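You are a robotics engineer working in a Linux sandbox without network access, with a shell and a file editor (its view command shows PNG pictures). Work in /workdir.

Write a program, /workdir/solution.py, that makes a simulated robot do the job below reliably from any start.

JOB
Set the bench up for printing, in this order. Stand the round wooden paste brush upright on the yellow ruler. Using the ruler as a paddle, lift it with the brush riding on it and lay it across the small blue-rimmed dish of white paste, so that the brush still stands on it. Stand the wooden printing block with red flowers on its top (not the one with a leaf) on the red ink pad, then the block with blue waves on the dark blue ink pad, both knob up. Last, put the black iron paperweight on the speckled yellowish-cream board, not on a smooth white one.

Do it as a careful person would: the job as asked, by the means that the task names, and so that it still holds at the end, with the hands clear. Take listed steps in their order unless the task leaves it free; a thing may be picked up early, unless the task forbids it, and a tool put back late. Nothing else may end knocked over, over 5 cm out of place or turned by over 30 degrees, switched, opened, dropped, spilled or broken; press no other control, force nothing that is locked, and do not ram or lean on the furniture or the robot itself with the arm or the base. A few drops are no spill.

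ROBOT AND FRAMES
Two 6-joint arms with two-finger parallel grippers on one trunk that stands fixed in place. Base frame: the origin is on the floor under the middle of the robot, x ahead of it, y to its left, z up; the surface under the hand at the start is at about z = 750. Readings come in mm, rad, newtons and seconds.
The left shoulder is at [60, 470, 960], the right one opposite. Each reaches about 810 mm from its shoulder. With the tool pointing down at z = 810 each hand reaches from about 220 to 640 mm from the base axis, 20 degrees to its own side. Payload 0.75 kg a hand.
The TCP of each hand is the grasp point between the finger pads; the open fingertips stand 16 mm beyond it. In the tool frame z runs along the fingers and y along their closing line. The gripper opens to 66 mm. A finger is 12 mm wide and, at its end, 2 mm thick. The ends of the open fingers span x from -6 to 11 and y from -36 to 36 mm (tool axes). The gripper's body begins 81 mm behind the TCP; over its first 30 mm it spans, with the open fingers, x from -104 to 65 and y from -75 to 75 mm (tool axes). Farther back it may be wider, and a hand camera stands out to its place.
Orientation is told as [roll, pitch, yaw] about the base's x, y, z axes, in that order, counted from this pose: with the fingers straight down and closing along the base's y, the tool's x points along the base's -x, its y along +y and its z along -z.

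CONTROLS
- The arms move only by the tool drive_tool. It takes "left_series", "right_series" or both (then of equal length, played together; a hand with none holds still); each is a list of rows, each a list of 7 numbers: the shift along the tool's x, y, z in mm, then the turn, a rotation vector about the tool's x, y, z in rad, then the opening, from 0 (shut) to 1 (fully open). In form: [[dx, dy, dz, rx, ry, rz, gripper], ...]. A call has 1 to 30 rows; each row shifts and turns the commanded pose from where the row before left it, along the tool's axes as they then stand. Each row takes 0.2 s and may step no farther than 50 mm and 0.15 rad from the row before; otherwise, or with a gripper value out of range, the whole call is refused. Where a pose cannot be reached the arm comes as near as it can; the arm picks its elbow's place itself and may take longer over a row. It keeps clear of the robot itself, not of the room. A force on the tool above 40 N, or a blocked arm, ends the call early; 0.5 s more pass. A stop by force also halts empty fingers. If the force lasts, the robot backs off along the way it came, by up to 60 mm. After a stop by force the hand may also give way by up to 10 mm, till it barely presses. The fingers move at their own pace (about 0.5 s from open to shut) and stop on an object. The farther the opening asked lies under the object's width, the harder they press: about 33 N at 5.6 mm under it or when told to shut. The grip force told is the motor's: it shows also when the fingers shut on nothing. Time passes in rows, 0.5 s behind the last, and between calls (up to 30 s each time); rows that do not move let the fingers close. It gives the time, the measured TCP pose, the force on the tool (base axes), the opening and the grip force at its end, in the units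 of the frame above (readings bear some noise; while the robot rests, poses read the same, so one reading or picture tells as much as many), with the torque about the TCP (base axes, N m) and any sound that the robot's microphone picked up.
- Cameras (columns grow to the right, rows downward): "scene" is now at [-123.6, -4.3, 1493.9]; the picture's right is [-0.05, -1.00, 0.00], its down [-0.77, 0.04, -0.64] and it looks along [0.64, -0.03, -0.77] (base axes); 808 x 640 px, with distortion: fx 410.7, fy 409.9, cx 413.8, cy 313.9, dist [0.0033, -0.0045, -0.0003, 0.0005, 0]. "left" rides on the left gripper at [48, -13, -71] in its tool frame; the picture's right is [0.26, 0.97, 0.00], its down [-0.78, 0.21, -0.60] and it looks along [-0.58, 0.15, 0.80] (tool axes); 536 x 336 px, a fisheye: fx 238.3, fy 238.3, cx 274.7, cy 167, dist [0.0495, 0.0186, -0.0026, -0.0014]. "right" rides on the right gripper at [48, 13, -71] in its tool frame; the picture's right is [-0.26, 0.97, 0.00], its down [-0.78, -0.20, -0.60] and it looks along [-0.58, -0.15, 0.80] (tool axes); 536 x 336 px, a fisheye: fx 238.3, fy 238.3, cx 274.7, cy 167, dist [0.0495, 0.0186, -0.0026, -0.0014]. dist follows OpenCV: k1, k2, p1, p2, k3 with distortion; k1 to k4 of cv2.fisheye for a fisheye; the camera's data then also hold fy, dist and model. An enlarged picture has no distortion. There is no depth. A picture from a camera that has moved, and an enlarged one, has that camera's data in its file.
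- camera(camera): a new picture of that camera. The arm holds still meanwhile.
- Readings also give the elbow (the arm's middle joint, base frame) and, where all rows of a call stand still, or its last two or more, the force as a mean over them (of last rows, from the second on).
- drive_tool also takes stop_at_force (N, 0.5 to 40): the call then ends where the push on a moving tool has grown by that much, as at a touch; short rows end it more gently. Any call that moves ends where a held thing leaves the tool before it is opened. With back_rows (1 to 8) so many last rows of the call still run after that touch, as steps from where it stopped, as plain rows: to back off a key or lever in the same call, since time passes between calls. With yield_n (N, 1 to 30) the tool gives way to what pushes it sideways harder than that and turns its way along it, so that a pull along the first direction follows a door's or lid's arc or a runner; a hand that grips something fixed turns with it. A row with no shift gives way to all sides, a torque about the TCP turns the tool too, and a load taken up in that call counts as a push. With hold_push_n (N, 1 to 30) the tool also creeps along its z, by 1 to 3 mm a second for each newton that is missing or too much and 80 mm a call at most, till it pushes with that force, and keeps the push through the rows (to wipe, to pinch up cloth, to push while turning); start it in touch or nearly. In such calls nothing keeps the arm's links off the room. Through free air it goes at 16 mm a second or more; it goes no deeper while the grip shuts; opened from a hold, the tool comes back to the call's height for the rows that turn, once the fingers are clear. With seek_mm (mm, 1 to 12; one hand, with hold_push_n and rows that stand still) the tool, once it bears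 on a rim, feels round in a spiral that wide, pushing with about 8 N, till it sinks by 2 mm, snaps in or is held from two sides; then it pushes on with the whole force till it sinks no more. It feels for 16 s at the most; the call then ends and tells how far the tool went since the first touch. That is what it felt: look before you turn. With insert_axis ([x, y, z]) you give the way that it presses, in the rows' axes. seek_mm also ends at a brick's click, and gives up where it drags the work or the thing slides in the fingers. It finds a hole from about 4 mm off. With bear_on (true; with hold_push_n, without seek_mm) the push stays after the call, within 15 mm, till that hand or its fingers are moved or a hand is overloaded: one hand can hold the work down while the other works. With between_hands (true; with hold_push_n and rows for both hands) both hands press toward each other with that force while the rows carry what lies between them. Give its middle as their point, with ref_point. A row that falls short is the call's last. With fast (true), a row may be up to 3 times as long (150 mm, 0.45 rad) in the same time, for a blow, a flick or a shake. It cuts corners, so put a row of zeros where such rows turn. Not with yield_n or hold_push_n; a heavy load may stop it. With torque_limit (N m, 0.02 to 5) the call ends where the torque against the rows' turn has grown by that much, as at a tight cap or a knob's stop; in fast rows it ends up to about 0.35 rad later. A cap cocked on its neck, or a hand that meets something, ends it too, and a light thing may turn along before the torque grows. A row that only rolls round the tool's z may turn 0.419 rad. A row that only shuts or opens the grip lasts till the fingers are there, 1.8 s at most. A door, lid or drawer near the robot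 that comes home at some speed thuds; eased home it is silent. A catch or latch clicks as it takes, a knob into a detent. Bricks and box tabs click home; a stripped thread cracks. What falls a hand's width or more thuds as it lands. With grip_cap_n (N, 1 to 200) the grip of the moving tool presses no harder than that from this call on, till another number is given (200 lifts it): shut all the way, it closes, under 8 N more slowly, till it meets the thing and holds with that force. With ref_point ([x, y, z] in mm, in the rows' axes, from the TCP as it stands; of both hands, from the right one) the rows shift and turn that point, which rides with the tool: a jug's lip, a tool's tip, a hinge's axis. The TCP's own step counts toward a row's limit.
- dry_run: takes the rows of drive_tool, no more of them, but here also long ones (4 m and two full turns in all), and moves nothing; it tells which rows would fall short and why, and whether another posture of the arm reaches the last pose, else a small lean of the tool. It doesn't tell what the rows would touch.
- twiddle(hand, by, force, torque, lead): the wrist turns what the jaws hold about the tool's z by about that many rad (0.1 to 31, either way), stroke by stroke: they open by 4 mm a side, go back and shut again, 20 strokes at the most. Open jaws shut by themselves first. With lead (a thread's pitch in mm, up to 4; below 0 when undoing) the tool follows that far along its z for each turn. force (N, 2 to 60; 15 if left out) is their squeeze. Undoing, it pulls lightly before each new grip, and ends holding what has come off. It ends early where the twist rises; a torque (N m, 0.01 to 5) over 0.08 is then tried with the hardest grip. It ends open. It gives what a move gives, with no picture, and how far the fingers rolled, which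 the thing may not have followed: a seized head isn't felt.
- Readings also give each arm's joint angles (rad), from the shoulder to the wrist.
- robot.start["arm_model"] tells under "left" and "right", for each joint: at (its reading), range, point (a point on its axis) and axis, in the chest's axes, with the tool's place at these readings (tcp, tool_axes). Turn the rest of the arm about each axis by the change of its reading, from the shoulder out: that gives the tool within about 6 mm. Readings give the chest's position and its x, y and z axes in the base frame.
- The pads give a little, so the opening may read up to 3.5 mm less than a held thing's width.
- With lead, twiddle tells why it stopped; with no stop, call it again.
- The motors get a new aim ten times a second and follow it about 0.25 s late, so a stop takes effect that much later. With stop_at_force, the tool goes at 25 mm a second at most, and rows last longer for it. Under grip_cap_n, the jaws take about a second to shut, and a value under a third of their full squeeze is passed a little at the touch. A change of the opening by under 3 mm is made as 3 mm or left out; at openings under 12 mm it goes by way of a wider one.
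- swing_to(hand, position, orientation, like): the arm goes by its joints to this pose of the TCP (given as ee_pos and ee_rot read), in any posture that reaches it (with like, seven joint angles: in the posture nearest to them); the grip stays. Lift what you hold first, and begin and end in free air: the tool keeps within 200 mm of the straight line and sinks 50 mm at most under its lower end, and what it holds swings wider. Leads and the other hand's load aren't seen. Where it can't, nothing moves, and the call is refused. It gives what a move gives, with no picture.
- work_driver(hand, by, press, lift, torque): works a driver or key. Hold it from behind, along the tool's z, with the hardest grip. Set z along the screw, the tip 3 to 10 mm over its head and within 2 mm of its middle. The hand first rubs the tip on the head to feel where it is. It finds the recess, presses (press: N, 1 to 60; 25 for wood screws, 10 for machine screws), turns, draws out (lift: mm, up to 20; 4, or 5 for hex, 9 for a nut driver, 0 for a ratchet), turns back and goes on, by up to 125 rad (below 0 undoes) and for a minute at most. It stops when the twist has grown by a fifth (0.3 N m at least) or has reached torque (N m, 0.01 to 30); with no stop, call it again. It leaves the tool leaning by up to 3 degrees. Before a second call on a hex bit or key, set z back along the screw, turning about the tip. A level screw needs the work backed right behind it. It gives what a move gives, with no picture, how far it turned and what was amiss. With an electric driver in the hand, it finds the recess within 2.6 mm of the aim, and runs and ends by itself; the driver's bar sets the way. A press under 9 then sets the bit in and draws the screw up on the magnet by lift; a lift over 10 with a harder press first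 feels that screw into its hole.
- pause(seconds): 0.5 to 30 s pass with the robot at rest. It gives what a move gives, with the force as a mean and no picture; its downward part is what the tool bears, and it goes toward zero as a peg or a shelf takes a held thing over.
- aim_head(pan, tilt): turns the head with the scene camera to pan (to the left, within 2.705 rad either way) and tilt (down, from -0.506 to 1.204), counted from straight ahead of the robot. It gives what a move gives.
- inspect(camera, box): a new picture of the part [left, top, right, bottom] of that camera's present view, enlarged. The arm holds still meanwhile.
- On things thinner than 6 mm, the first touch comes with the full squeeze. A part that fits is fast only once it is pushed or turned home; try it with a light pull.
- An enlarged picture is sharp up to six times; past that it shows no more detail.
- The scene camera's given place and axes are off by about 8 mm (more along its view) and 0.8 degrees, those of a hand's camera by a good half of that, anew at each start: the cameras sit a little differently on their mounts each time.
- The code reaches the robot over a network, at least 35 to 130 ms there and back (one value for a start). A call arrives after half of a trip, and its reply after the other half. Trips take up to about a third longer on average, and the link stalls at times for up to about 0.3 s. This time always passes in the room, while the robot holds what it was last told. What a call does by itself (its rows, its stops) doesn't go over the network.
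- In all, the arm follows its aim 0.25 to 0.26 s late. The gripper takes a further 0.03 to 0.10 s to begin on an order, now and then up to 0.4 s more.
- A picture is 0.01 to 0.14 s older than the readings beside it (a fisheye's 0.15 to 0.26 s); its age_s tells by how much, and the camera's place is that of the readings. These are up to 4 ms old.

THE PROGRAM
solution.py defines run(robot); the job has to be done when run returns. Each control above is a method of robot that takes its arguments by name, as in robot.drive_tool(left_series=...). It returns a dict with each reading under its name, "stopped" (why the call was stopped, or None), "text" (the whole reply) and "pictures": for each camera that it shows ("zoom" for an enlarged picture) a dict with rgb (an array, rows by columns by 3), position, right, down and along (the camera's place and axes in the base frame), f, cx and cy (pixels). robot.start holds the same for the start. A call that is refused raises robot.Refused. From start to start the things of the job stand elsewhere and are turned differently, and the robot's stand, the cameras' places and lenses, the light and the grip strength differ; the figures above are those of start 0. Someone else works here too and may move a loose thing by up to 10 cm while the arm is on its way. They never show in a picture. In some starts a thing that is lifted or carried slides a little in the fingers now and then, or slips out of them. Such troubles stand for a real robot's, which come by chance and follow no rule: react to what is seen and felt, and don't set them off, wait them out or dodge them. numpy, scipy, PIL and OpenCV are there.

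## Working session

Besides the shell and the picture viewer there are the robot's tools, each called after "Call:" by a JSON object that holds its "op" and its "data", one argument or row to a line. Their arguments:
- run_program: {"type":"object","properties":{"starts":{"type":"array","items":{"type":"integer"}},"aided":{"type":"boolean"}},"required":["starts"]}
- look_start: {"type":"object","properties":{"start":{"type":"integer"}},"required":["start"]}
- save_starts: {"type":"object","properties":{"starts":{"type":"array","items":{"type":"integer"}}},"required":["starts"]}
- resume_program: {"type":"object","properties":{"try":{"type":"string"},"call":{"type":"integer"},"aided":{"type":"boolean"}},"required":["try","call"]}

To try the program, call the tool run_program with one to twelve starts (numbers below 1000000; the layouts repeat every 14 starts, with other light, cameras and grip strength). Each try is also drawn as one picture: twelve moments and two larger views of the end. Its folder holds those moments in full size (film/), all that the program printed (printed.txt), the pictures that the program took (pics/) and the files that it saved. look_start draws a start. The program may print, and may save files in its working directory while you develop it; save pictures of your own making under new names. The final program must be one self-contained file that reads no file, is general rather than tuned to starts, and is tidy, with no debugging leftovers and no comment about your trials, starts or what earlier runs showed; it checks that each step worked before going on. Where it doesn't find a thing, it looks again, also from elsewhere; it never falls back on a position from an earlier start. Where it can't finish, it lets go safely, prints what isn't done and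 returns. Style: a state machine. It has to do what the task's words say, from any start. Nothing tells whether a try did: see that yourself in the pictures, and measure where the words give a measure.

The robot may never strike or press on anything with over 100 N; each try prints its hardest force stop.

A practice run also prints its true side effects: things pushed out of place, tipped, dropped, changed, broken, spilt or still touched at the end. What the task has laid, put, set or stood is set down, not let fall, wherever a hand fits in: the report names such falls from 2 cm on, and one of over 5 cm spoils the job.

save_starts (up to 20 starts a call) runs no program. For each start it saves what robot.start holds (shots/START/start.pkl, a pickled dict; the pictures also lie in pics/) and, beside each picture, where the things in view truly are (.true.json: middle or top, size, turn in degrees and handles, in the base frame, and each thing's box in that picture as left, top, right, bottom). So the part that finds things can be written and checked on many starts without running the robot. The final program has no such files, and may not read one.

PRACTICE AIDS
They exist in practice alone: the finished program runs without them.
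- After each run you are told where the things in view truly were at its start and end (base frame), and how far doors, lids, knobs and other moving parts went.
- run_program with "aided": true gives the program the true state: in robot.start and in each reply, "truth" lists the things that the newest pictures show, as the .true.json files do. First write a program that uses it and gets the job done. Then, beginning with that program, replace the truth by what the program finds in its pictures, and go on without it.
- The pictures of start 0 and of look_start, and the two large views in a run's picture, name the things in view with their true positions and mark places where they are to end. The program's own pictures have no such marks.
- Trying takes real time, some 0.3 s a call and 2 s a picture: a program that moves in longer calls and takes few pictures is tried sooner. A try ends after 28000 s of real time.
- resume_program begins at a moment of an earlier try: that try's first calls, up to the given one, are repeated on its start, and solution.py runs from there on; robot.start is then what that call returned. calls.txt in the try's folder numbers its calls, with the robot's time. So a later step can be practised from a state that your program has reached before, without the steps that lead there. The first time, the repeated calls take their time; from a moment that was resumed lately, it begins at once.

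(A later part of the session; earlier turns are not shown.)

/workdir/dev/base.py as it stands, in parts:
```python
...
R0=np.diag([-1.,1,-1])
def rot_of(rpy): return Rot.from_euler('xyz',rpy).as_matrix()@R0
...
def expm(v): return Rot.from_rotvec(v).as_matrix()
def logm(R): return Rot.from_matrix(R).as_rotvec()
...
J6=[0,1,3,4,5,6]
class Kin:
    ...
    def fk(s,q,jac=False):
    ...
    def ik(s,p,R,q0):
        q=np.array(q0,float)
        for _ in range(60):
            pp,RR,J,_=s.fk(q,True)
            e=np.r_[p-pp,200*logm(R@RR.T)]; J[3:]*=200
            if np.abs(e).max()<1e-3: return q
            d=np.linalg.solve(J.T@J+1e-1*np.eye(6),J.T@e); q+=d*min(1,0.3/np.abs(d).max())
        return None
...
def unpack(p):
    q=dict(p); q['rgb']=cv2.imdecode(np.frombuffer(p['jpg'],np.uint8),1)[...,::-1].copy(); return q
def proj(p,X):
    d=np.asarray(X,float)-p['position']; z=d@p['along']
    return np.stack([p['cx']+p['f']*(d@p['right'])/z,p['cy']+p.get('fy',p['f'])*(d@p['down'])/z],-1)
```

```bash
cd /workdir; ls runs/003_start0; cat > dev/a2.py <<'E'
import sys; sys.path.insert(0,'/workdir/dev')
from base import *
np.set_printoptions(precision=4,suppress=True,linewidth=200)
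for s in (0,3,7):
  log=pickle.load(open(f'/workdir/runs/003_start{s}/log.pkl','rb'))
  st=log[0]['r']
  for side in('left','right'):
    K=Kin(st['arm_model'][side]); rows=[]
    for e in log:
        if e['kind']=='move' and e['side']==side:
            r=e['r']; q=np.array(r[side+'_joint angles'])[J6]
            p,R,J,_=K.fk(q,True); qm=K.ik(np.array(r[side+'_ee_pos']),rot_of(r[side+'_ee_rot']),q); qc=K.ik(e['p'],e['R'],q)
            J=J.copy(); J[:3]/=1000
            tau=J.T@np.r_[r[side+'_contact_force'],r[side+'_moment']]
            rows.append(np.r_[p-r[side+'_ee_pos'],qm,qc,tau])
    D=np.array(rows); print(s,side,'fk err',D[:,:3].std(0),D[:,:3].mean(0))
    e=D[:,9:15]-D[:,3:9]; dq=np.diff(D[:,3:9],axis=0,prepend=D[:1,3:9])
    for j in range(6):
        up=dq[:,j]>0.05; dn=dq[:,j]<-0.05
        k=np.polyfit(e[:,j],D[:,15+j],1)
        print('  j',j,'up %.4f±%.4f dn %.4f±%.4f'%(e[up,j].mean(),e[up,j].std(),e[dn,j].mean(),e[dn,j].std()),'range',np.percentile(e[:,j],[2,98]),'tau fit',k,np.std(np.polyval(k,e[:,j])-D[:,15+j]).round(3))
    if s==0 and side=='left':
        for i in range(6,22): print(e[i]*1000,dq[i]*1000)
E
python3 dev/a2.py
```

```text
calls.txt
film
film.png
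log.pkl
pics
printed.txt
solution.py
0 left fk err [0.2486 0.2691 0.3422] [-0.0034 -0.0118 -0.0266]
  j 0 up 0.0025±0.0037 dn 0.0005±0.0045 range [-0.0074  0.0101] tau fit [-29.3255  -0.0184] 0.425
  j 1 up 0.0160±0.0053 dn -0.0096±0.0153 range [-0.0306  0.022 ] tau fit [10.9493  0.4564] 1.135
  j 2 up -0.0013±0.0093 dn -0.0130±0.0058 range [-0.0214  0.0148] tau fit [-332.3955   -1.2601] 2.951
  j 3 up -0.0064±0.0133 dn -0.0103±0.0066 range [-0.0245  0.0087] tau fit [-3.9067 -0.0209] 0.159
  j 4 up 0.0110±0.0042 dn 0.0005±0.0054 range [-0.0092  0.0161] tau fit [34.4345 -0.1978] 2.518
  j 5 up 0.0093±0.0062 dn -0.0019±0.0074 range [-0.0108  0.0181] tau fit [-1.205   0.0137] 0.046
[  0.7485   6.8418  -9.2152 -17.6888   9.5076  10.3847] [ -95.4974  218.2131 -455.0988  -12.8572   69.4964   55.0111]
[  0.4451   2.2661  -1.5105 -17.3529   7.3777   8.9614] [ 0.3034  4.5758 -7.7047 -0.3359  2.1299  1.4232]
[  4.9027  -6.171   -9.5554 -16.2822   9.9235  12.7327] [-9.6617 -0.4871 -6.7588  7.3166 15.4953  9.2287]
[  1.6867   0.5478  -7.2965 -10.3505   2.5038   8.0693] [-10.7345   1.1063  -7.1317  14.3851   3.2246 -13.6746]
[  6.6093 -15.4934  -0.5586 -11.6146   2.8529  13.0638] [ -0.948    0.3808  18.9731  10.3714 -13.0585  -2.6457]
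[  0.2252 -10.3533   0.0995  -6.3671   1.2763  -8.4785] [ 426.8644 -367.4929  661.7627  -29.1647 -123.5203 -813.097 ]
[-1.8907 -8.4748 -3.006  -6.3622  2.4985 -7.5899] [ 2.1159 -1.8786  3.1054 -0.0048 -1.2222 -0.8886]
[-5.6549  8.9026 -4.417  -3.3282 -7.0185 -5.262 ] [-4.5382  0.6075 -0.7763  0.4484 -7.5814 -9.8217]
[-0.2512  5.4212 -3.2861  0.4796 -1.7247 -1.3451] [10.2413 -0.7188  0.8949  2.3768 -3.8964 15.9163]
[-0.5455 -9.5094 -1.0858 -1.3839  3.3138  0.924 ] [ 11.4434 -17.3575  17.5253  -0.9385  -0.9539  17.959 ]
[  6.5827  -7.1631  -0.1859 -13.5425   2.9559  18.8127] [ 235.3257 -334.3274  227.5994    6.073  -416.7184  702.1593]
[  4.6303  -4.4387  -2.7732 -12.7284   4.8245  19.0341] [ 1.9524 -2.7243  2.5874 -0.8141 -1.8686 -0.2214]
[ 1.2132 -8.3205  0.3597  2.5858  4.4858  2.0769] [  3.2207 -19.2464  20.0364 -21.1565 -19.8386  30.1645]
[ 2.4815  8.8912 -9.3298  0.9526  3.4064 -0.4495] [ 0.6949 -0.7171 -5.7994 -7.8297  6.6035 20.03  ]
[ 3.0796 12.0281 -2.0852 -4.9938  0.2145  1.8797] [ 15.3844  -0.3239  -2.6965 -48.5907  -9.623   44.3997]
[  0.8775  21.2883 -12.5196  -7.9781   9.4497   4.2723] [-267.5509  487.9966 -564.4801   72.5539  618.7903 -203.3839]
0 right fk err [0.2911 0.2797 0.3276] [ 0.0131 -0.0133 -0.0278]
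  j 0 up 0.0016±0.0031 dn -0.0020±0.0032 range [-0.0077  0.0091] tau fit [-29.437   -0.0457] 0.539
  j 1 up 0.0171±0.0040 dn -0.0128±0.0142 range [-0.0299  0.0216] tau fit [19.9284  0.7274] 1.532
  j 2 up 0.0019±0.0100 dn -0.0202±0.0053 range [-0.0253  0.0133] tau fit [-358.923    -1.1881] 2.774
  j 3 up 0.0040±0.0085 dn -0.0033±0.0079 range [-0.0168  0.0188] tau fit [-5.8779 -0.0204] 0.223
  j 4 up 0.0074±0.0051 dn -0.0033±0.0080 range [-0.0143  0.0135] tau fit [130.5094   0.4059] 2.764
  j 5 up 0.0033±0.0063 dn -0.0042±0.0072 range [-0.0164  0.0155] tau fit [ 0.639  -0.0002] 0.04
3 left fk err [0.2603 0.2618 0.3015] [ 0.0532 -0.0513  0.052 ]
  j 0 up 0.0042±0.0027 dn -0.0018±0.0032 range [-0.0072  0.008 ] tau fit [-69.1582   0.0132] 0.39
  j 1 up 0.0152±0.0040 dn -0.0128±0.0153 range [-0.0282  0.0191] tau fit [6.1662 0.5323] 1.203
  j 2 up 0.0003±0.0096 dn -0.0129±0.0060 range [-0.0184  0.0106] tau fit [-395.1329   -1.1706] 2.474
  j 3 up -0.0026±0.0124 dn -0.0088±0.0067 range [-0.0212  0.0103] tau fit [-3.2953 -0.0154] 0.18
  j 4 up 0.0084±0.0050 dn -0.0025±0.0063 range [-0.0106  0.0163] tau fit [-2.2775  0.0443] 2.462
  j 5 up 0.0090±0.0067 dn -0.0019±0.0064 range [-0.0096  0.0155] tau fit [-1.8206  0.0128] 0.041
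3 right fk err [0.2712 0.2679 0.3397] [ 0.0049 -0.0096 -0.0518]
  j 0 up 0.0018±0.0022 dn -0.0023±0.0034 range [-0.0061  0.0069] tau fit [-17.792   -0.0531] 0.482
  j 1 up 0.0165±0.0025 dn -0.0105±0.0133 range [-0.0269  0.0189] tau fit [14.3049  0.6973] 1.329
  j 2 up 0.0018±0.0067 dn -0.0138±0.0062 range [-0.0189  0.0098] tau fit [-404.9444   -0.7291] 2.373
  j 3 up 0.0028±0.0097 dn -0.0046±0.0090 range [-0.0192  0.0189] tau fit [-6.5057 -0.0134] 0.212
  j 4 up 0.0061±0.0052 dn -0.0027±0.0069 range [-0.0124  0.0128] tau fit [72.5012  0.4502] 2.502
  j 5 up 0.0028±0.0059 dn -0.0078±0.0076 range [-0.0158  0.0163] tau fit [0.8846 0.0014] 0.048
7 left fk err [0.2774 0.2787 0.305 ] [0.0285 0.0985 0.0036]
  j 0 up 0.0038±0.0040 dn 0.0020±0.0048 range [-0.0053  0.0104] tau fit [-15.3989  -0.0448] 0.387
  j 1 up 0.0170±0.0044 dn -0.0079±0.0150 range [-0.0248  0.022 ] tau fit [31.2954  0.4408] 1.271
  j 2 up -0.0005±0.0114 dn -0.0161±0.0083 range [-0.0281  0.0125] tau fit [-353.7835   -1.3951] 2.798
  j 3 up -0.0070±0.0141 dn -0.0141±0.0085 range [-0.0249  0.0092] tau fit [-1.6254 -0.0126] 0.148
  j 4 up 0.0121±0.0051 dn -0.0016±0.0075 range [-0.0103  0.0186] tau fit [16.2655  0.0044] 2.733
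  j 5 up 0.0105±0.0067 dn 0.0009±0.0079 range [-0.0115  0.0167] tau fit [-1.1665  0.0141] 0.046
7 right fk err [0.2746 0.2559 0.3378] [ 0.0332 -0.0424  0.0048]
  j 0 up 0.0026±0.0025 dn -0.0005±0.0059 range [-0.0076  0.0107] tau fit [-19.5565  -0.0562] 0.509
  j 1 up 0.0192±0.0046 dn -0.0090±0.0130 range [-0.0255  0.0223] tau fit [20.3005  0.623 ] 1.393
  j 2 up -0.0019±0.0083 dn -0.0214±0.0069 range [-0.0256  0.007 ] tau fit [-365.6763   -2.3756] 2.416
  j 3 up 0.0066±0.0099 dn -0.0008±0.0091 range [-0.0159  0.0228] tau fit [-4.8666 -0.0193] 0.212
  j 4 up 0.0123±0.0051 dn 0.0016±0.0081 range [-0.0075  0.0187] tau fit [75.9355  0.1071] 2.509
  j 5 up 0.0021±0.0072 dn -0.0049±0.0099 range [-0.0175  0.0147] tau fit [ 0.2438 -0.0028] 0.043
```

```bash
cd /workdir; python3 - <<'E'
import sys; sys.path.insert(0,'/workdir/dev')
from base import *
log=pickle.load(open(f'/workdir/runs/003_start7/log.pkl','rb'))
z=[cv2.resize(unpack(e['pic'])['rgb'],(536,383),interpolation=cv2.INTER_AREA) for e in log if e['kind']=='zoom']
h=[unpack(e['pic'])['rgb'] for e in log if e['kind']=='hand']
im=np.vstack([np.hstack(z[:3]),np.hstack(z[3:]),np.hstack([h[2],h[5],h[40]])])
cv2.imwrite('v/a.png',im[...,::-1])
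for s in (0,3,7):
  log=pickle.load(open(f'/workdir/runs/003_start{s}/log.pkl','rb'))
  print([unpack(e['pic'])['rgb'].mean((0,1)).round().tolist() for e in log if e['kind'] in('zoom','scene')])
E
```

```text
[[154.0, 131.0, 97.0], [188.0, 148.0, 98.0], [182.0, 151.0, 109.0], [162.0, 125.0, 86.0], [163.0, 131.0, 88.0], [164.0, 133.0, 87.0], [150.0, 115.0, 78.0]]
[[145.0, 121.0, 87.0], [167.0, 130.0, 86.0], [167.0, 135.0, 95.0], [148.0, 113.0, 74.0], [156.0, 124.0, 84.0], [157.0, 124.0, 81.0], [144.0, 110.0, 77.0]]
[[177.0, 150.0, 117.0], [195.0, 154.0, 110.0], [198.0, 164.0, 125.0], [188.0, 147.0, 105.0], [190.0, 155.0, 116.0], [186.0, 153.0, 111.0], [178.0, 139.0, 105.0]]
```

View /workdir/v/a.png

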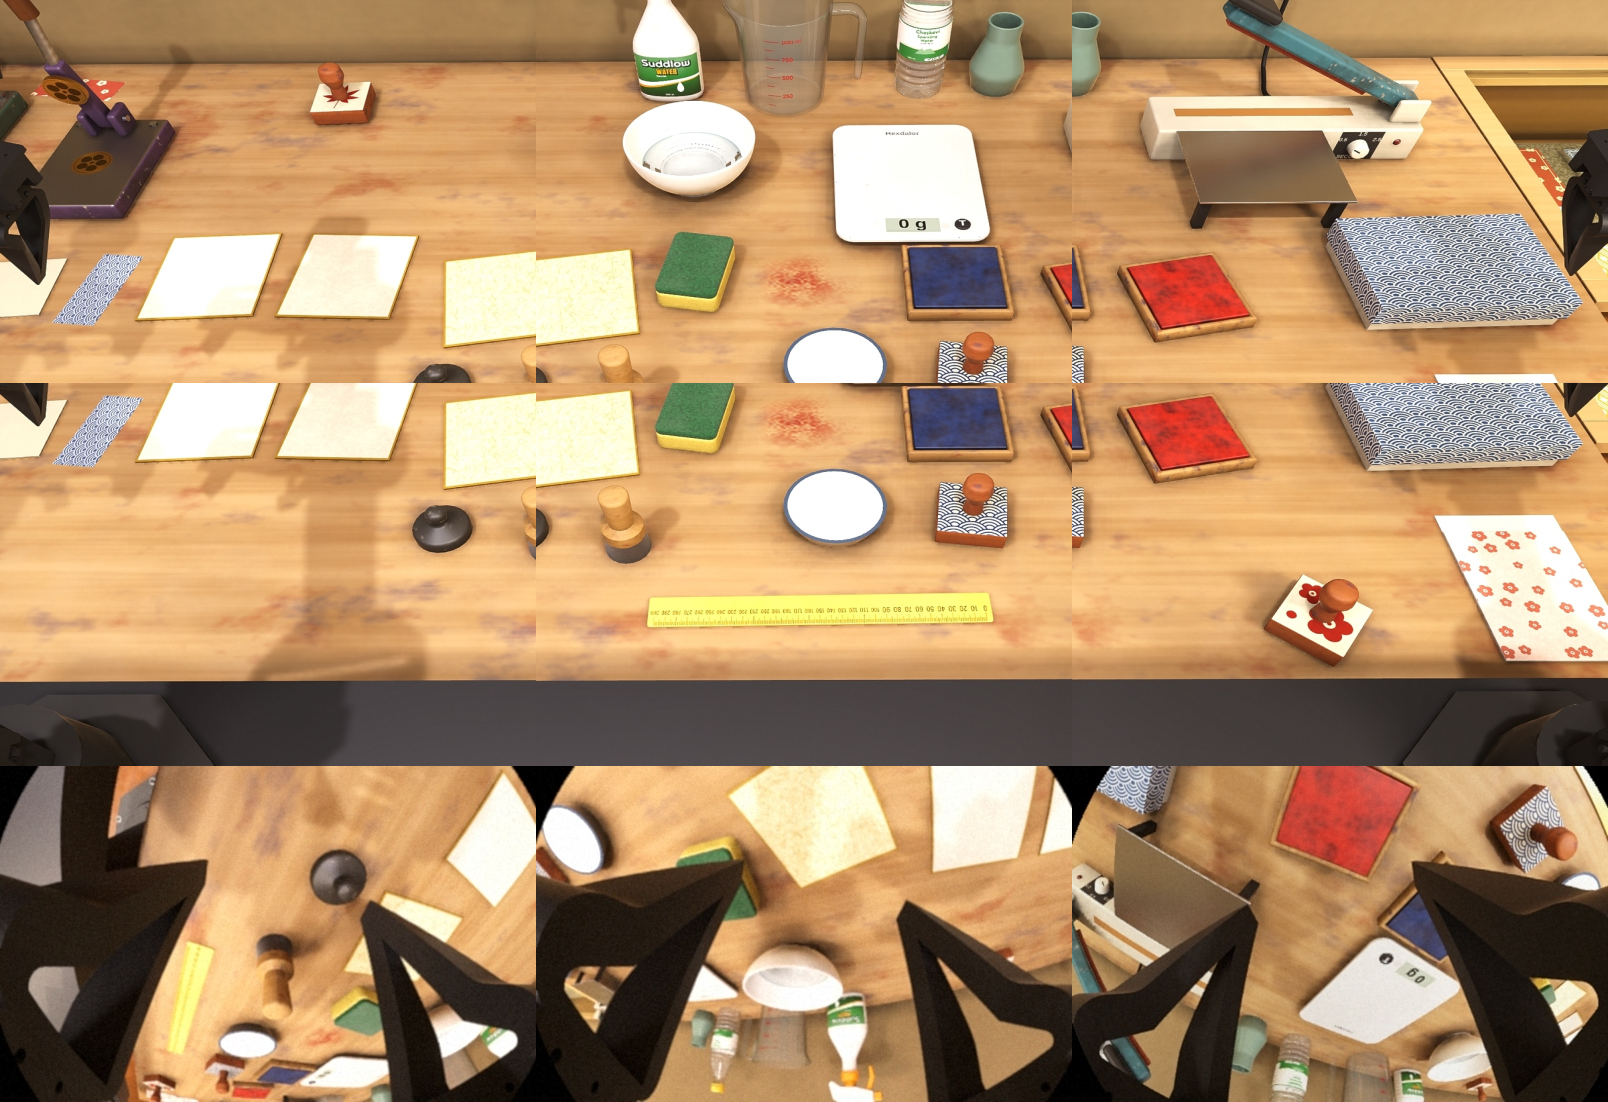

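```bash
cd /workdir
cat > dev/vis.py <<'E'
import sys; sys.path.insert(0,'/workdir/dev')
from base import *
from scipy.optimize import least_squares
from scipy import ndimage as ndi
np.set_printoptions(precision=3,suppress=True,linewidth=200)
class View:
    def __init__(s,p):
        s.rgb=p['rgb']; s.c=np.array(p['position'],float); M=np.array([p['right'],p['down'],p['along']]).T
        s.R=Rot.from_matrix(M).as_matrix(); s.f=np.array([p['f'],p.get('fy',p['f'])]); s.pp=np.array([p['cx'],p['cy']])
        s.model=p.get('model'); s.dist=p.get('dist'); s.c0=s.c.copy(); s.R0=s.R.copy()
    def set(s,d): s.c=s.c0+d[:3]; s.R=expm(d[3:6])@s.R0; return s
    def proj(s,X):
        d=(np.asarray(X,float)-s.c)@s.R
        if s.model=='fisheye':
            r=np.hypot(d[...,0],d[...,1]); t=np.arctan2(r,d[...,2]); k=s.dist; t2=t*t
            td=t*(1+t2*(k[0]+t2*(k[1]+t2*(k[2]+t2*k[3])))); td=np.where(t>1.45,9,td)
            return d[...,:2]*(td/np.maximum(r,1e-9))[...,None]*s.f+s.pp
        return d[...,:2]/d[...,2:]*s.f+s.pp
    def ray(s,uv):
        n=(np.asarray(uv,float)-s.pp)/s.f
        if s.model=='fisheye':
            td=np.linalg.norm(n,axis=-1); t=td.copy(); k=s.dist
            for _ in range(12): t2=t*t; t=td/(1+t2*(k[0]+t2*(k[1]+t2*(k[2]+t2*k[3]))))
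            d=np.concatenate([n*(np.sin(t)/np.maximum(td,1e-9))[...,None],np.cos(t)[...,None]],-1)
        else: d=np.concatenate([n,np.ones(n.shape[:-1]+(1,))],-1)
        return d@s.R.T
    def onplane(s,uv,z):
        d=s.ray(uv); return s.c+d*((z-s.c[2])/d[...,2])[...,None]
    def ortho(s,x0,x1,y0,y1,z,res=1.,img=None):
        X,Y=np.meshgrid(np.arange(x0,x1,res),np.arange(y0,y1,res),indexing='ij')
        uv=s.proj(np.stack([X,Y,np.full_like(X,z)],-1).astype(float)).astype(np.float32)
        im=s.rgb if img is None else img
        h,w=im.shape[:2]; ok=(uv[...,0]>1)&(uv[...,0]<w-2)&(uv[...,1]>1)&(uv[...,1]<h-2)
        return cv2.remap(im,uv[...,0],uv[...,1],cv2.INTER_LINEAR),ok
def rect(c,yaw,L,W,z,n=12,m=0.9):
    P=[];N=[];t=np.linspace(-m,m,n)
    for sg in(1,-1):
        P+=[(a*L/2,sg*W/2) for a in t]+[(sg*L/2,a*W/2) for a in t]; N+=[(0,sg)]*n+[(sg,0)]*n
    Rm=np.array([[np.cos(yaw),-np.sin(yaw)],[np.sin(yaw),np.cos(yaw)]])
    P=np.array(P)@Rm.T+c[:2];N=np.array(N)@Rm.T
    return np.c_[P,np.full(len(P),z)],np.c_[N,np.zeros(len(P))]
def circ(c,r,z,n=48):
    a=np.arange(n)*2*np.pi/n; N=np.c_[np.cos(a),np.sin(a),0*a]; return N*r+[c[0],c[1],z],N
def edges(v,F,P,N,reach):
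    T=np.cross([0,0,1.],N); uv=v.proj(P); t=v.proj(P+T*.5)-uv; t/=np.linalg.norm(t,axis=1)[:,None]
    n=np.c_[t[:,1],-t[:,0]]; n*=np.sign(((v.proj(P+N*.5)-uv)*n).sum(1))[:,None]
    s=np.arange(-reach-2,reach+2.01,.5)
    G=uv[:,None,None]+n[:,None,None]*s[None,:,None,None]+t[:,None,None]*np.arange(-2,3)[None,None,:,None]
    pr=ndi.map_coordinates(F,[G[...,1],G[...,0]],order=1,cval=np.nan).mean(2)
    g=-ndi.gaussian_filter1d(pr,1.6,axis=1,order=1)[:,4:-4]; ok=~np.isnan(g).any(1); g=np.nan_to_num(g)
    i=np.clip(g.argmax(1),1,g.shape[1]-2); k=np.arange(len(i)); a,b,c=g[k,i-1],g[k,i],g[k,i+1]
    off=s[4:-4][i]+.5*np.clip(.5*(a-c)/np.minimum(a-2*b+c,-1e-9),-1,1)
    return uv+n*off[:,None],n,ok&(b>0.3*np.median(b[ok]) if ok.any() else ok)
def feats(rgb):
    f=rgb.astype(np.float32); r,g,b=f[...,0],f[...,1],f[...,2]
    return dict(yellow=2*g-r-b,white=b,red=r-2*g+b*.5,blue=b-r,dark=-g)
E
cat > dev/calscene.py <<'E'
from vis import *
def calscene(views,truth,verbose=False):
    T={t['name']:t for t in truth}
    def models(x):
        out=[]
        def g(n): return np.array(T[n]['centre'])[:2],np.radians(T[n]['yaw'])
        k=6
        def adj(n):
            nonlocal k
            c,y=g(n); d=x[k:k+3]; k+=3; return c+d[:2],y+np.radians(d[2])
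        D=x[-8:]
        c,y=adj('ruler'); out.append(('yellow',)+rect(c,y,312+D[0],34+D[1],752.3,20,.85))
        c,y=adj('dish of rice paste'); out.append(('white',)+circ(c,46.5+D[2],772))
        c,y=adj('red pigment pad'); out.append(('red',)+rect(c,y,94+D[3],94+D[3],767+D[7]))
        c,y=adj('indigo pigment pad'); out.append(('blue',)+rect(c,y,94+D[3],94+D[3],767+D[7]))
        c,y=adj('rough cream art board'); out.append(('white',)+rect(c,y,117+D[4],132+D[4],752))
        c,y=adj('plum printing block'); out.append(('white',)+rect(c,y,66+D[5],66+D[5],774+D[6]))
        return out
    x=np.zeros(6+18+8); Fs=[feats(v.rgb) for v in views]
    for reach in(45,30,15,8,4,3):
        M=models(x); obs=[]
        for v,F in zip(views,Fs):
            v.set(x[:6]*[1,1,1,1e-3,1e-3,1e-3])
            for j,(fn,P,N) in enumerate(M):
                e,n,ok=edges(v,F[fn],P,N,reach)
                if ok.sum()>10: obs.append((v,j,e,n,ok))
        def res(x):
            M=models(x); r=[]
            for v in views: v.set(x[:6]*[1,1,1,1e-3,1e-3,1e-3])
            for v,j,e,n,ok in obs: r.append(((v.proj(M[j][1])-e)*n).sum(1)[ok]/(reach/6))
            return np.concatenate(r+[x[:6]/10,x[6:24]/.3*(1 if reach<10 else 10),x[24:]/(3 if reach<10 else .1)])
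        o=least_squares(res,x,loss='soft_l1' if reach>10 else 'cauchy',max_nfev=15); x=o.x; res(x)
    if verbose: print('cam',x[:6],'dims',x[-8:],'med',np.median(np.abs(o.fun))*.5)
    return x[:6]*[1,1,1,1e-3,1e-3,1e-3]
if __name__=='__main__':
  for s in(0,3,7):
    log=pickle.load(open(f'/workdir/runs/003_start{s}/log.pkl','rb'))
    views=[View(unpack(e['pic'])) for e in log if e['kind']=='zoom']
    truth=[e for e in log if e['kind']=='scene'][0]['truth']
    d=calscene(views,truth,True); np.save(f'/workdir/dev/cal{s}.npy',d)
E
cd dev; time python3 calscene.py
```

```text
cam [-11.821   1.91   -1.063  -1.518  -3.178   3.681] dims [-0.626  0.108 -0.417  2.432 -0.721 -0.793 -0.911 -1.856] med 0.12109184622133849
cam [ 2.212  9.053 20.433 -0.631  4.843 13.759] dims [ 0.664  0.403 -0.585  2.504 -0.496 -0.959 -0.231 -3.605] med 0.14144498399681116
cam [  0.411   1.676  -2.256   2.926 -12.294  -2.006] dims [-0.351  0.471 -0.313  3.352 -0.613 -0.685 -0.131 -0.718] med 0.15382559251058694
real	0m4.601s
user	0m8.167s
sys	0m0.198s
```

```bash
cd /workdir/dev; cat > mapx.py <<'E'
from vis import *
X0,X1,Y0,Y1=150,950,-750,800
def load(s):
    log=pickle.load(open(f'/workdir/runs/003_start{s}/log.pkl','rb'))
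    d=np.load(f'/workdir/dev/cal{s}.npy')
    views=[View(unpack(e['pic'])).set(d) for e in log if e['kind']=='zoom']
    acc=None
    for v in views:
        im,ok=v.ortho(X0,X1,Y0,Y1,750); im=im.astype(np.float32)
        w=cv2.distanceTransform(np.pad(ok,1).astype(np.uint8),cv2.DIST_L2,3)[1:-1,1:-1][...,None]
        if acc is None: acc=im*w; W=w
        else:
            both=(W[...,0]>0)&ok
            if both.sum()>500: im*=np.median((acc/np.maximum(W,1e-6))[both]/np.maximum(im[both],1),axis=0)
            acc+=im*w; W=W+w
    return log,views,acc/np.maximum(W,1e-6),W[...,0]>0
if __name__=='__main__':
    log,views,M,ok=load(7)
    h=[e for e in log if e['kind']=='hand']
    out=[]
    for i in(2,40):
        v=View(unpack(h[i]['pic'])); im,o=v.ortho(X0,X1,Y0,Y1,750)
        c=v.c[:2]+v.R[:2,2]*60; a=int(max(0,c[0]-X0-200)); b=int(c[1]-Y0-200)
        row=[]
        for I in(M,im.astype(np.float32)):
            I=I[a:a+400,b:b+400]; L=np.log(I+5)
            bp=lambda x:cv2.GaussianBlur(x,(0,0),1.5)-cv2.GaussianBlur(x,(0,0),8)
            row+=[I.clip(0,255),np.dstack([128+1500*bp(L[...,1]),128+2500*bp(L[...,0]-L[...,1]),128+2500*bp(L[...,2]-L[...,1])]).clip(0,255)]
        out.append(np.hstack(row))
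    cv2.imwrite('../v/a.png',np.vstack(out)[...,::-1].astype(np.uint8))
E
python3 mapx.py
```

```text
(no output)
```

View /workdir/v/a.png

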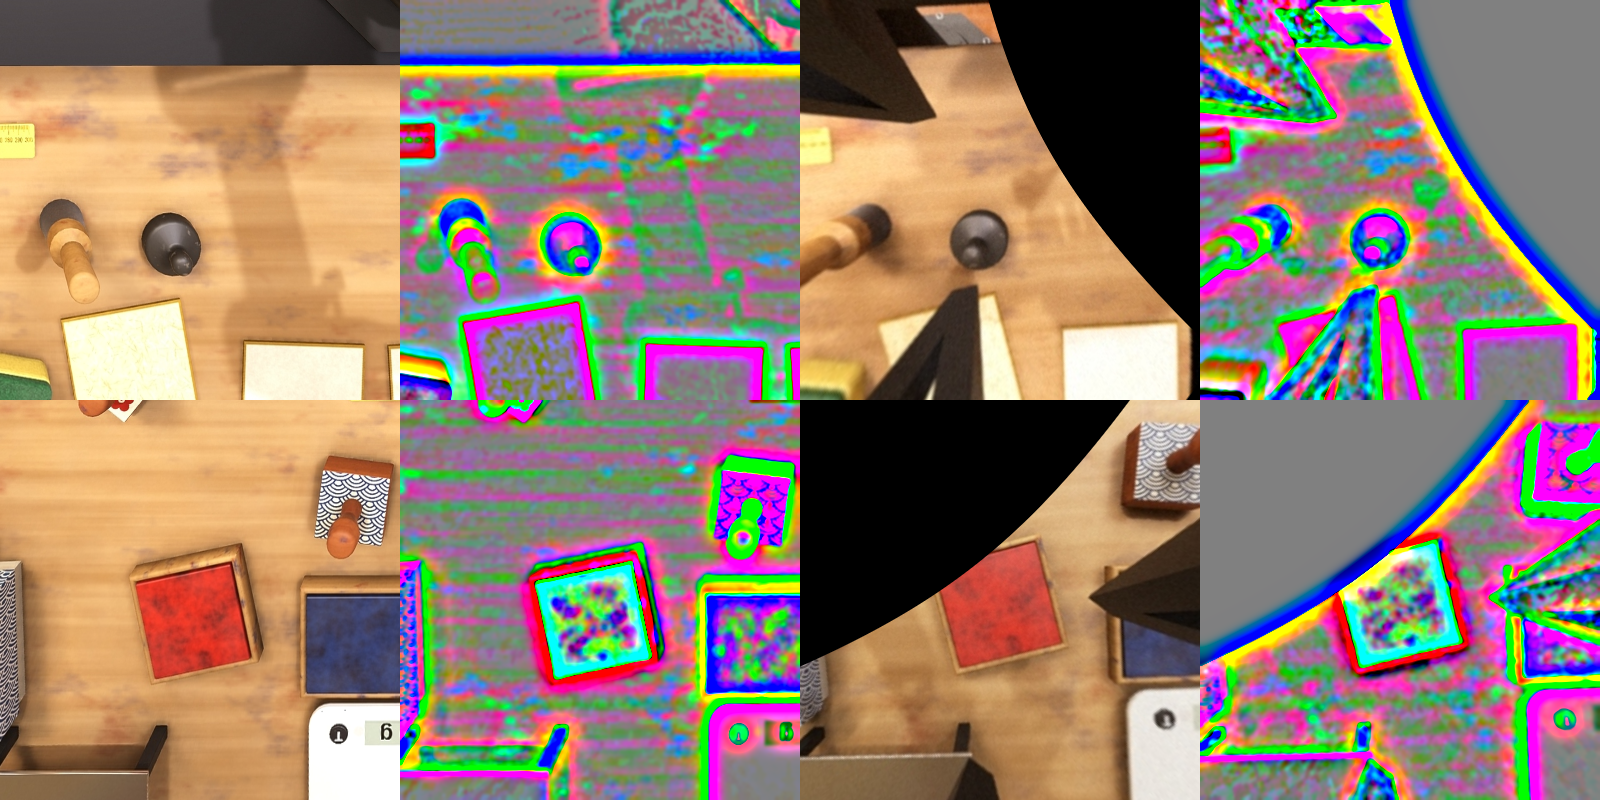

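```bash
cd /workdir/dev; cat > handloc.py <<'E'
from vis import *
import itertools
def contours(truth):
    out=[]
    for t in truth:
        n=t['name']
        if 'yaw' not in t: continue
        c=np.array(t['centre']);y=np.radians(t['yaw'])
        if n=='ruler': out.append(('yellow',)+rect(c,y,312,34.3,752.3,14,.92))
        if n.startswith('dish'): out.append(('white',)+circ(c,46.1,772,32))
        if n=='red pigment pad': out.append(('red',)+rect(c,y,96.7,96.7,766,8,.85))
        if n=='indigo pigment pad': out.append(('blue',)+rect(c,y,96.7,96.7,766,8,.85))
        if 'art board' in n: out.append(('white',)+rect(c,y,116.4,131.4,752,8,.85))
        if n=='plum printing block': out.append(('white',)+rect(c,y,65.2,65.2,773.6,6,.85))
        if n=='wave printing block': out.append(('blue',)+rect(c,y,65.2,65.2,773.6,6,.85))
        if 'paperweight' in n: out.append(('dark',)+circ(c,28,754,20))
        if 'pink cards' in n: pass
    return out
def hfeats(rgb):
    f=rgb.astype(np.float32); r,g,b=f[...,0],f[...,1],f[...,2]
    return dict(yellow=(2*g-r-b)*1.3,white=b,red=(r-2*g+b*.5)*.7,blue=b-r,dark=-r*.7)
def fingermask(views):
    m=np.percentile(np.array([v.rgb[...,0] for v in views]),75,axis=0)<75
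    return cv2.dilate(m.astype(np.uint8),np.ones((7,7)))>0
def locate(v,C,mask,dbg=None):
    F=hfeats(v.rgb)
    for k in F: F[k]=np.where(mask,np.nan,F[k])
    Fb={k:np.where(mask,np.nan,cv2.GaussianBlur(f,(0,0),2)) for k,f in hfeats(v.rgb).items()}
    names=list(F); S=np.array([Fb[k] for k in names]); ch=np.concatenate([[names.index(c[0])]*len(c[1]) for c in C])
    P=np.vstack([c[1] for c in C]);N=np.vstack([c[2] for c in C]); dist=np.linalg.norm(P-v.c,axis=1)[:,None]
    near=dist[:,0]<450; P,N,ch,dist=P[near],N[near],ch[near],dist[near]
    def samp(uv):
        i=np.round(uv).astype(int); ok=(i[:,0]>=0)&(i[:,0]<536)&(i[:,1]>=0)&(i[:,1]<336)
        return np.where(ok,S[ch,i[:,1].clip(0,335),i[:,0].clip(0,535)],np.nan)
    best=(-1,None); piv=v.c0-np.array([0,0,-100.])
    for a in itertools.product(np.radians(np.arange(-7.5,7.6,1.5)),repeat=3):
        d=np.r_[np.cross(a,v.c0-piv),a]; v.set(d)
        sc=np.nansum(np.clip(samp(v.proj(P-N*dist*.025))-samp(v.proj(P+N*dist*.025)),-20,60))
        if sc>best[0]: best=(sc,d)
    x=np.r_[best[1],0]; sc=np.array([1,1,1,1e-3,1e-3,1e-3]); x[:6]/=sc
    for reach in(10,6,4,3,2):
        v.set(x[:6]*sc); obs=[]
        for fn,P,N in C:
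            if np.linalg.norm(P.mean(0)-v.c)>480: continue
            e,n,ok=edges(v,F[fn],P,N,reach)
            if ok.sum()>3: obs.append((P[ok],e[ok],n[ok]))
        if not obs: return None
        P,e,n=[np.vstack(z) for z in zip(*obs)]
        def res(x):
            v.set(x[:6]*sc); return np.r_[(((v.proj(P)-e)*n).sum(1)+x[6])/(reach/5),x[:3]/30,x[3:6]/150,x[6]/.5]
        o=least_squares(res,x,loss='cauchy',max_nfev=20); x=o.x; res(x)
    cov=np.linalg.inv(o.jac.T@o.jac); inl=np.abs(o.fun[:-7])<2
    if dbg is not None:
        im=v.rgb.copy()
        for p,k in zip(v.proj(P),inl): cv2.circle(im,tuple(np.round(p).astype(int).tolist()),1,(0,255,0) if k else (255,0,255),-1)
        dbg.append(im)
    return x[:6]*sc,np.sqrt(np.diag(cov))[:6],inl.sum(),len(inl),x[6]
if __name__=='__main__':
  out=[];dbg=[]
  for s in(0,3,7):
    log=pickle.load(open(f'/workdir/runs/003_start{s}/log.pkl','rb'))
    truth=[e for e in log if e['kind']=='scene'][0]['truth']; C=contours(truth)
    for side in('left','right'):
        H=[e for e in log if e['kind']=='hand' and e['side']==side]; V=[View(unpack(e['pic'])) for e in H]; mask=fingermask(V)
        for e,v in zip(H,V):
            r=locate(v,C,mask,dbg)
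            if r: out.append(dict(s=s,side=side,r=e['r'],c0=v.c0,R0=v.R0,c=v.c,R=v.R,d=r[0],sd=r[1],n=r[2],m=r[3],dil=r[4],model=log[0]['r']['arm_model'][side],p=e['p'],Rc=e['R']))
  pickle.dump(out,open('handposes.pkl','wb'))
  cv2.imwrite('../v/a.png',np.vstack([np.hstack([dbg[i+k*5] for k in range(3)]) for i in(0,31,130)])[...,::-1])
  for o in out[:60:3]: print(o['s'],o['side'],o['d'][:3].round(1),np.degrees(o['d'][3:]).round(2),o['sd'].round(1),o['n'],o['m'],round(o['dil'],2))
E
time python3 handloc.py
```

```text
0 left [ 3.2 -0.5  1.8] [-0.02 -0.96 -0.52] [0.6 0.8 0.4 1.7 2.  1.9] 62 62 0.2
0 left [ 1.4 -0.9  2.5] [-0.35 -1.24 -0.52] [0.6 0.6 0.8 1.3 2.5 1.1] 100 109 0.27
0 left [ 3.3 -1.3  2.2] [-0.19 -0.85 -0.62] [0.5 0.3 0.2 0.9 1.8 0.5] 95 105 0.17
0 left [ 0.7 -2.9  2.4] [-0.07 -1.27 -0.32] [0.6 0.5 0.4 1.5 2.3 0.9] 99 104 -0.03
0 left [ 5.  -2.4  1.9] [-0.32 -0.51 -0.6 ] [0.6 0.3 0.3 0.8 2.2 0.5] 83 94 -0.27
0 left [ 3.4 -3.7  5.7] [ 0.35 -0.57 -0.15] [1.  1.4 0.7 2.9 2.6 2.3] 73 80 0.14
0 left [ 3.5 -4.2  2.2] [-0.17 -0.66 -0.45] [0.8 0.4 0.5 1.  2.8 0.7] 105 110 -0.14
0 left [ 0.3 -1.2 -0.5] [ 0.11 -1.46 -0.52] [0.9 0.9 0.5 2.  2.2 1.5] 73 84 0.32
0 left [ 2.6 -4.5  0.8] [-0.4  -0.76 -0.49] [0.4 0.4 0.4 1.  1.6 0.8] 137 142 -0.13
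0 left [ 3.1 -1.9  4.6] [ 0.14 -0.72 -0.49] [1.1 1.1 0.8 2.9 3.6 2.7] 53 53 0.02
0 right [-1.9  8.2  6.3] [-2.08 -1.37 -1.23] [1.3 0.8 0.8 3.6 6.3 1.3] 52 54 0.11
0 right [-10.1   5.6   4.1] [ 0.21 -1.2  -0.81] [0.5 0.6 0.6 2.  2.2 1.1] 125 141 -0.05
0 right [-5.3  8.3  5.3] [-1.78 -2.17 -1.84] [1.1 0.5 0.3 2.1 4.6 0.9] 73 73 -0.07
0 right [-8.2  6.2  4.1] [ 0.07 -1.39 -0.41] [0.4 0.4 0.6 1.5 1.8 0.9] 121 124 -0.12
0 right [1.  6.5 6.8] [-2.03 -1.07 -1.09] [1.7 0.8 0.8 2.7 5.1 1.7] 73 77 -0.12
0 right [-0.2  7.4  6.2] [-2.1  -1.23 -1.22] [1.6 0.8 0.8 2.8 5.4 1.6] 66 66 -0.07
0 right [-7.1  8.9  4.9] [-1.53 -2.68 -2.03] [0.8 0.5 0.2 1.7 3.  0.8] 111 115 0.01
0 right [-9.6  5.7  3.1] [ 0.09 -1.53 -0.92] [0.4 0.7 0.6 2.2 2.3 1.7] 95 97 -0.14
0 right [-6.5  9.2  4.6] [-0.95 -2.51 -1.63] [0.5 0.7 0.4 2.1 2.3 1. ] 120 128 -0.16
0 right [-10.2   7.2   4.9] [-0.21 -1.18 -1.04] [ 3.7  0.9  2.7  2.8 18.5  1.8] 28 28 0.1
real	0m41.336s
user	0m41.194s
sys	0m0.244s
```

View /workdir/v/a.png

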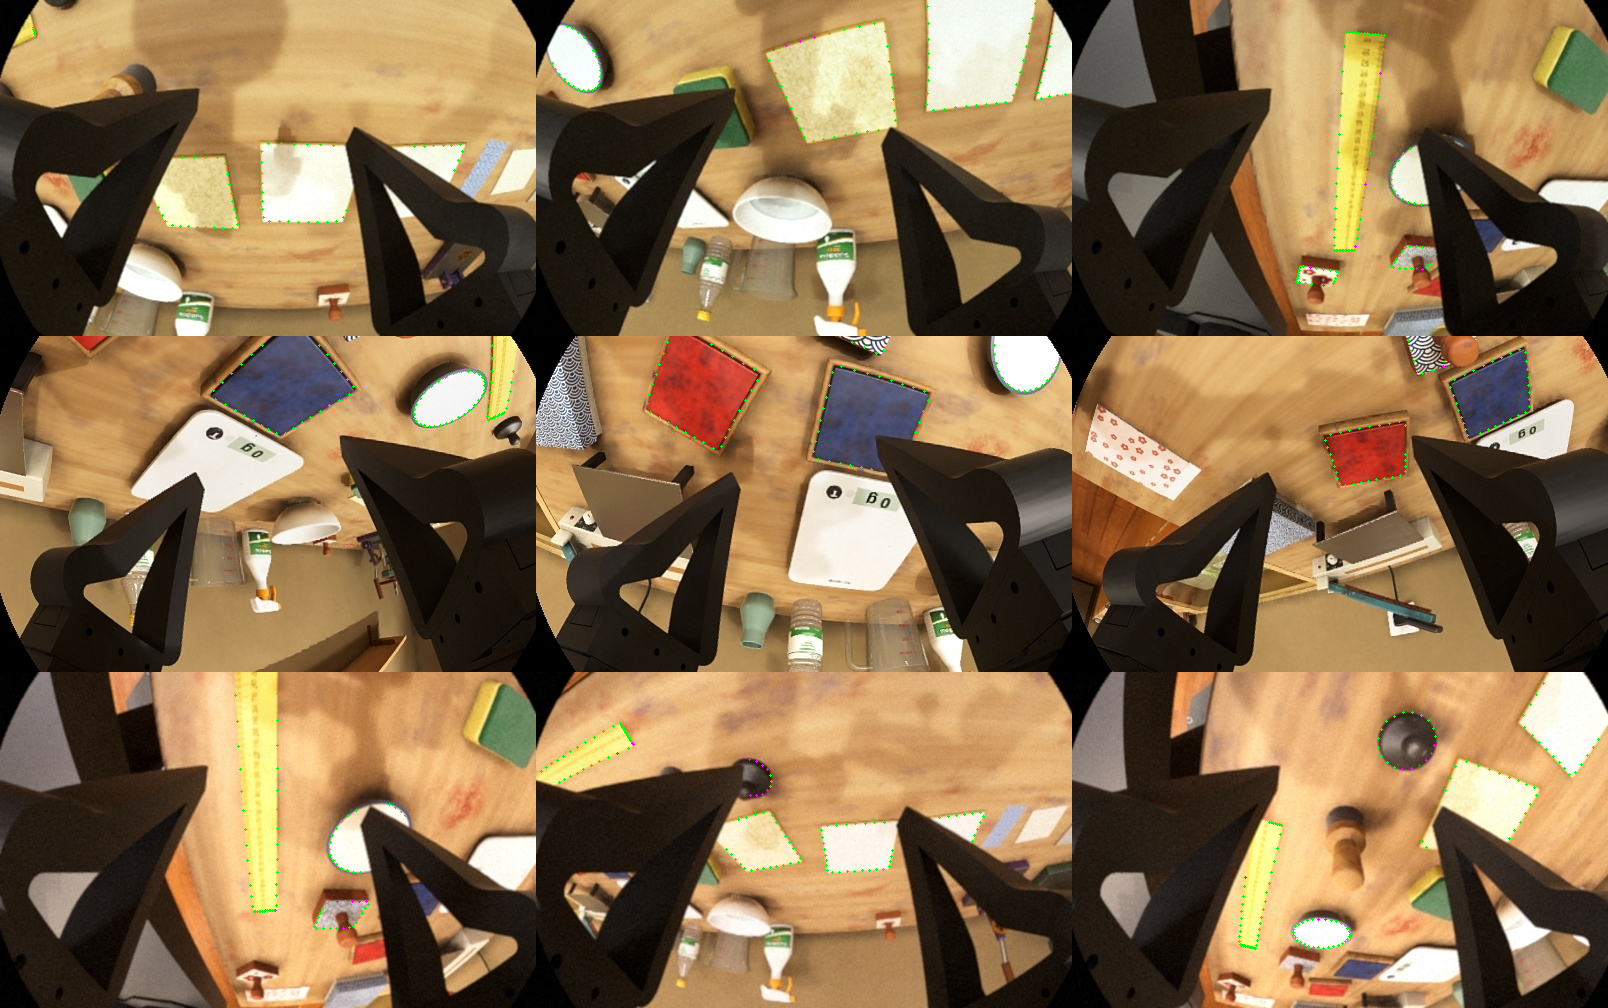

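```bash
cd /workdir/dev; cat > a3.py <<'E'
from vis import *
O=pickle.load(open('handposes.pkl','rb'))
for s in(0,3,7):
  for side in('left','right'):
    D=[o for o in O if o['s']==s and o['side']==side and o['sd'][3:].max()<5 and o['n']>0.75*o['m']]
    K=Kin(D[0]['model']); Q=[K.ik(np.array(o['r'][side+'_ee_pos']),rot_of(o['r'][side+'_ee_rot']),np.array(o['r'][side+'_joint angles'])[J6]) for o in D]
    A=[];b=[];G=[];E=[];mounts=[]
    for o,q in zip(D,Q):
        p,R,J,P=K.fk(q,True); ax=J[3:].T
        mounts.append(np.r_[R.T@(o['c0']-p),logm(R.T@o['R0'])])
        Jc=np.vstack([np.cross(ax,o['c0']-P).T,ax.T*1000])
        M=np.zeros((6,6)); M[:3,:3]=R; M[3:,3:]=R*1000
        # gravity torque
        ms=[((P[1]+P[2])/2,0.8,1),((P[2]+P[4])/2,0.75,2),((P[4]+P[5])/2,0.15,4),(p-R[:,2]*110,0.6,5)]
        tau=np.array([sum(ax[j]@np.cross((c-P[j])/1000,[0,0,-9.81*m]) for c,m,k in ms if k>=j or(j==3 and k>=4)) for j in range(6)])
        qc=K.ik(o['p'],o['Rc'],q)
        A.append(np.c_[Jc,M]); b.append(o['d']*[1,1,1,1000,1000,1000]); G.append(Jc*tau); E.append(Jc*(qc-q))
    b=np.array(b)
    print(s,side,len(D),'raw mean',b.mean(0).round(1),'sd',b.std(0).round(1))
    W=np.array([1,1,1,.3,.3,.3])
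    for name,ex in(('offs',[]),('+sag',[G]),('+sag+err',[G,E])):
        AA=np.concatenate([np.array(A)]+[np.array(e) for e in ex],2); n=AA.shape[2]
        pr=np.r_[[1/.04]*6,[1/4]*3,[1/.008]*3,[1/.02]*6,[1/1.]*6][:n]
        x=np.linalg.lstsq(np.vstack([(AA*W[:,None]).reshape(-1,n),np.diag(pr)*.7]),np.r_[(b*W).ravel(),np.zeros(n)],rcond=None)[0]
        r=b-AA@x
        print('   ',name,'res',r.std(0).round(1),'q',(x[:6]*1000).round(0),'mount',x[6:9].round(1),(x[9:12]*1000).round(0),(x[12:18]*1000).round(1),x[18:].round(2))
print(np.mean(mounts,0),np.std(mounts,0))
E
python3 a3.py
```

```text
0 left 28 raw mean [  1.9  -2.7   2.2  -2.4 -16.2  -8.7] sd [1.6 2.4 1.3 4.5 5.7 2.1]
    offs res [1.6 1.3 1.1 3.4 5.2 2. ] q [ 5. -3.  4. -3. -9. -2.] mount [-3.8  1.2 -1.9] [-4. -7.  1.] [] []
    +sag res [1.6 1.3 1.1 3.4 5.3 1.9] q [ 5. -7. -1. -3. -7. -2.] mount [-4.   1.2 -1.2] [-5. -7.  1.] [-0.   0.3  1.6 10.9  3.2  0. ] []
    +sag+err res [1.5 1.3 1.1 3.1 5.3 1.8] q [ 5. -6. -2. -3. -6. -2.] mount [-4.   1.3 -1.2] [-5. -7.  1.] [ 0.   0.3  1.7  8.4 -0.2  0. ] [ 0.05 -0.01 -0.03 -0.14 -0.19 -0.19]
0 right 21 raw mean [ -7.    6.4   5.  -19.2 -33.3 -26.5] sd [ 2.   3.1  1.2 11.8 14.1  8.5]
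    offs res [1.4 1.7 0.7 5.2 4.7 1.5] q [ 18.   3.  -6. -43.  -9.  58.] mount [ 1.8  5.7 -5.7] [ 6. -4.  1.] [] []
    +sag res [1.4 1.7 0.7 5.1 4.6 1.6] q [ 18.   2.   5. -42.  -8.  58.] mount [ 1.7  5.6 -5.4] [ 7. -5.  1.] [ 0.   0.2 -3.5 17.2  1.6  0. ] []
    +sag+err res [1.4 1.8 0.7 4.1 4.6 1.4] q [ 18.  -1.  -1. -43.  -9.  59.] mount [ 1.8  5.7 -5.4] [ 6. -4.  1.] [ 0.   0.7 -1.6 17.  12.6  0. ] [-0.15 -0.08 -0.03 -0.21  0.18 -0.21]
3 left 29 raw mean [ -4.6   1.    4.2 -79.5  57.3 111.2] sd [ 1.9  3.   1.5 20.9 22.3 11.1]
    offs res [1.2 0.8 0.8 2.  3.  1.4] q [-32. -11.  13.  91.  -7.  46.] mount [ 2.4  0.3 -3.5] [16.  7. -1.] [] []
    +sag res [1.2 0.8 0.8 1.9 3.1 1.4] q [-32. -11.   6.  91.  -7.  45.] mount [ 2.3  0.3 -3.6] [16.  7. -1.] [ 0.   0.   2.7 -4.9 -9.9 -0.1] []
    +sag+err res [1.2 0.7 0.8 1.9 3.1 1.4] q [-32. -11.   6.  91.  -7.  45.] mount [ 2.2  0.4 -3.6] [15.  7. -1.] [  0.   -0.    2.7  -5.6 -12.5  -0.1] [-0.1   0.01  0.02 -0.04 -0.07 -0.08]
3 right 23 raw mean [  8.6   3.5  -4.1  12.8  36.5 -35.5] sd [ 3.2  4.2  2.7 11.4  7.8  6.2]
    offs res [0.9 1.5 1.  3.6 4.  2.2] q [-15.   5.  -8.  28.  27.  13.] mount [-9.9 -2.9  6.8] [-5. -5.  1.] [] []
    +sag res [0.8 1.5 0.9 3.8 3.2 2.3] q [-15.  15. -25.  28.  25.  13.] mount [-9.9 -2.8  6.2] [-5. -6.  1.] [ 0.  -1.4  5.3 -5.1 11.1 -0. ] []
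    +sag+err res [0.8 1.5 0.9 3.7 3.  2.3] q [-15.  17. -17.  28.  27.  13.] mount [-9.9 -2.8  6.2] [-5. -6.  1.] [ 0.  -1.6  2.8 -4.1 -3.2 -0. ] [-0.12  0.02  0.01  0.02 -0.39 -0.04]
7 left 29 raw mean [  0.7  -8.6  -3.5  26.1 -45.  -58.4] sd [ 3.2  3.   2.1 14.9  6.6  7. ]
    offs res [1.5 1.6 1.1 3.6 4.3 1.7] q [ 28.  -8.   8. -49. -22.  -9.] mount [-6.1 -3.   4.2] [-2. -2.  4.] [] []
    +sag res [1.5 1.5 1.1 3.5 4.2 1.7] q [ 28.  -5.   5. -49. -23.  -9.] mount [-6.1 -3.   3.9] [-2. -2.  4.] [ 0.  -0.4  0.8  7.3 -0.1 -0. ] []
    +sag+err res [1.5 1.5 1.1 2.9 4.1 1.6] q [ 28.  -5.   6. -46. -24.  -9.] mount [-5.9 -3.3  3.7] [-1. -1.  4.] [-0.  -0.4  0.3 21.3  2.8 -0.1] [ 0.26 -0.03 -0.1   0.33  0.01  0.13]
7 right 22 raw mean [ -2.8  13.6  -6.  -20.6 -27.6 -44.7] sd [ 5.3  2.2  2.4 12.1 17.9  9.3]
    offs res [1.2 1.5 0.9 5.4 4.7 2.2] q [ 20.   5.  -6. -43.  -5.  79.] mount [-5.4  6.1  6.4] [ 6. -4.  1.] [] []
    +sag res [1.2 1.5 0.9 5.2 4.8 2.3] q [ 20.   3.  -7. -43.  -5.  79.] mount [-5.4  6.2  6.7] [ 6. -4.  1.] [-0.   0.2  0.1  4.  11.4 -0. ] []
    +sag+err res [1.1 1.5 1.  4.4 4.6 2.4] q [ 20.  -0. -14. -44.  -9.  79.] mount [-5.3  6.2  6.4] [ 5. -4.  1.] [-0.   0.9  2.2  6.3 24.8 -0. ] [ 0.05 -0.14 -0.13 -0.21  0.26 -0.1 ]
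[ 48.056  12.26  -70.972  -0.448  -0.582   1.76 ] [0.395 0.203 0.168 0.001 0.001 0.001]
```

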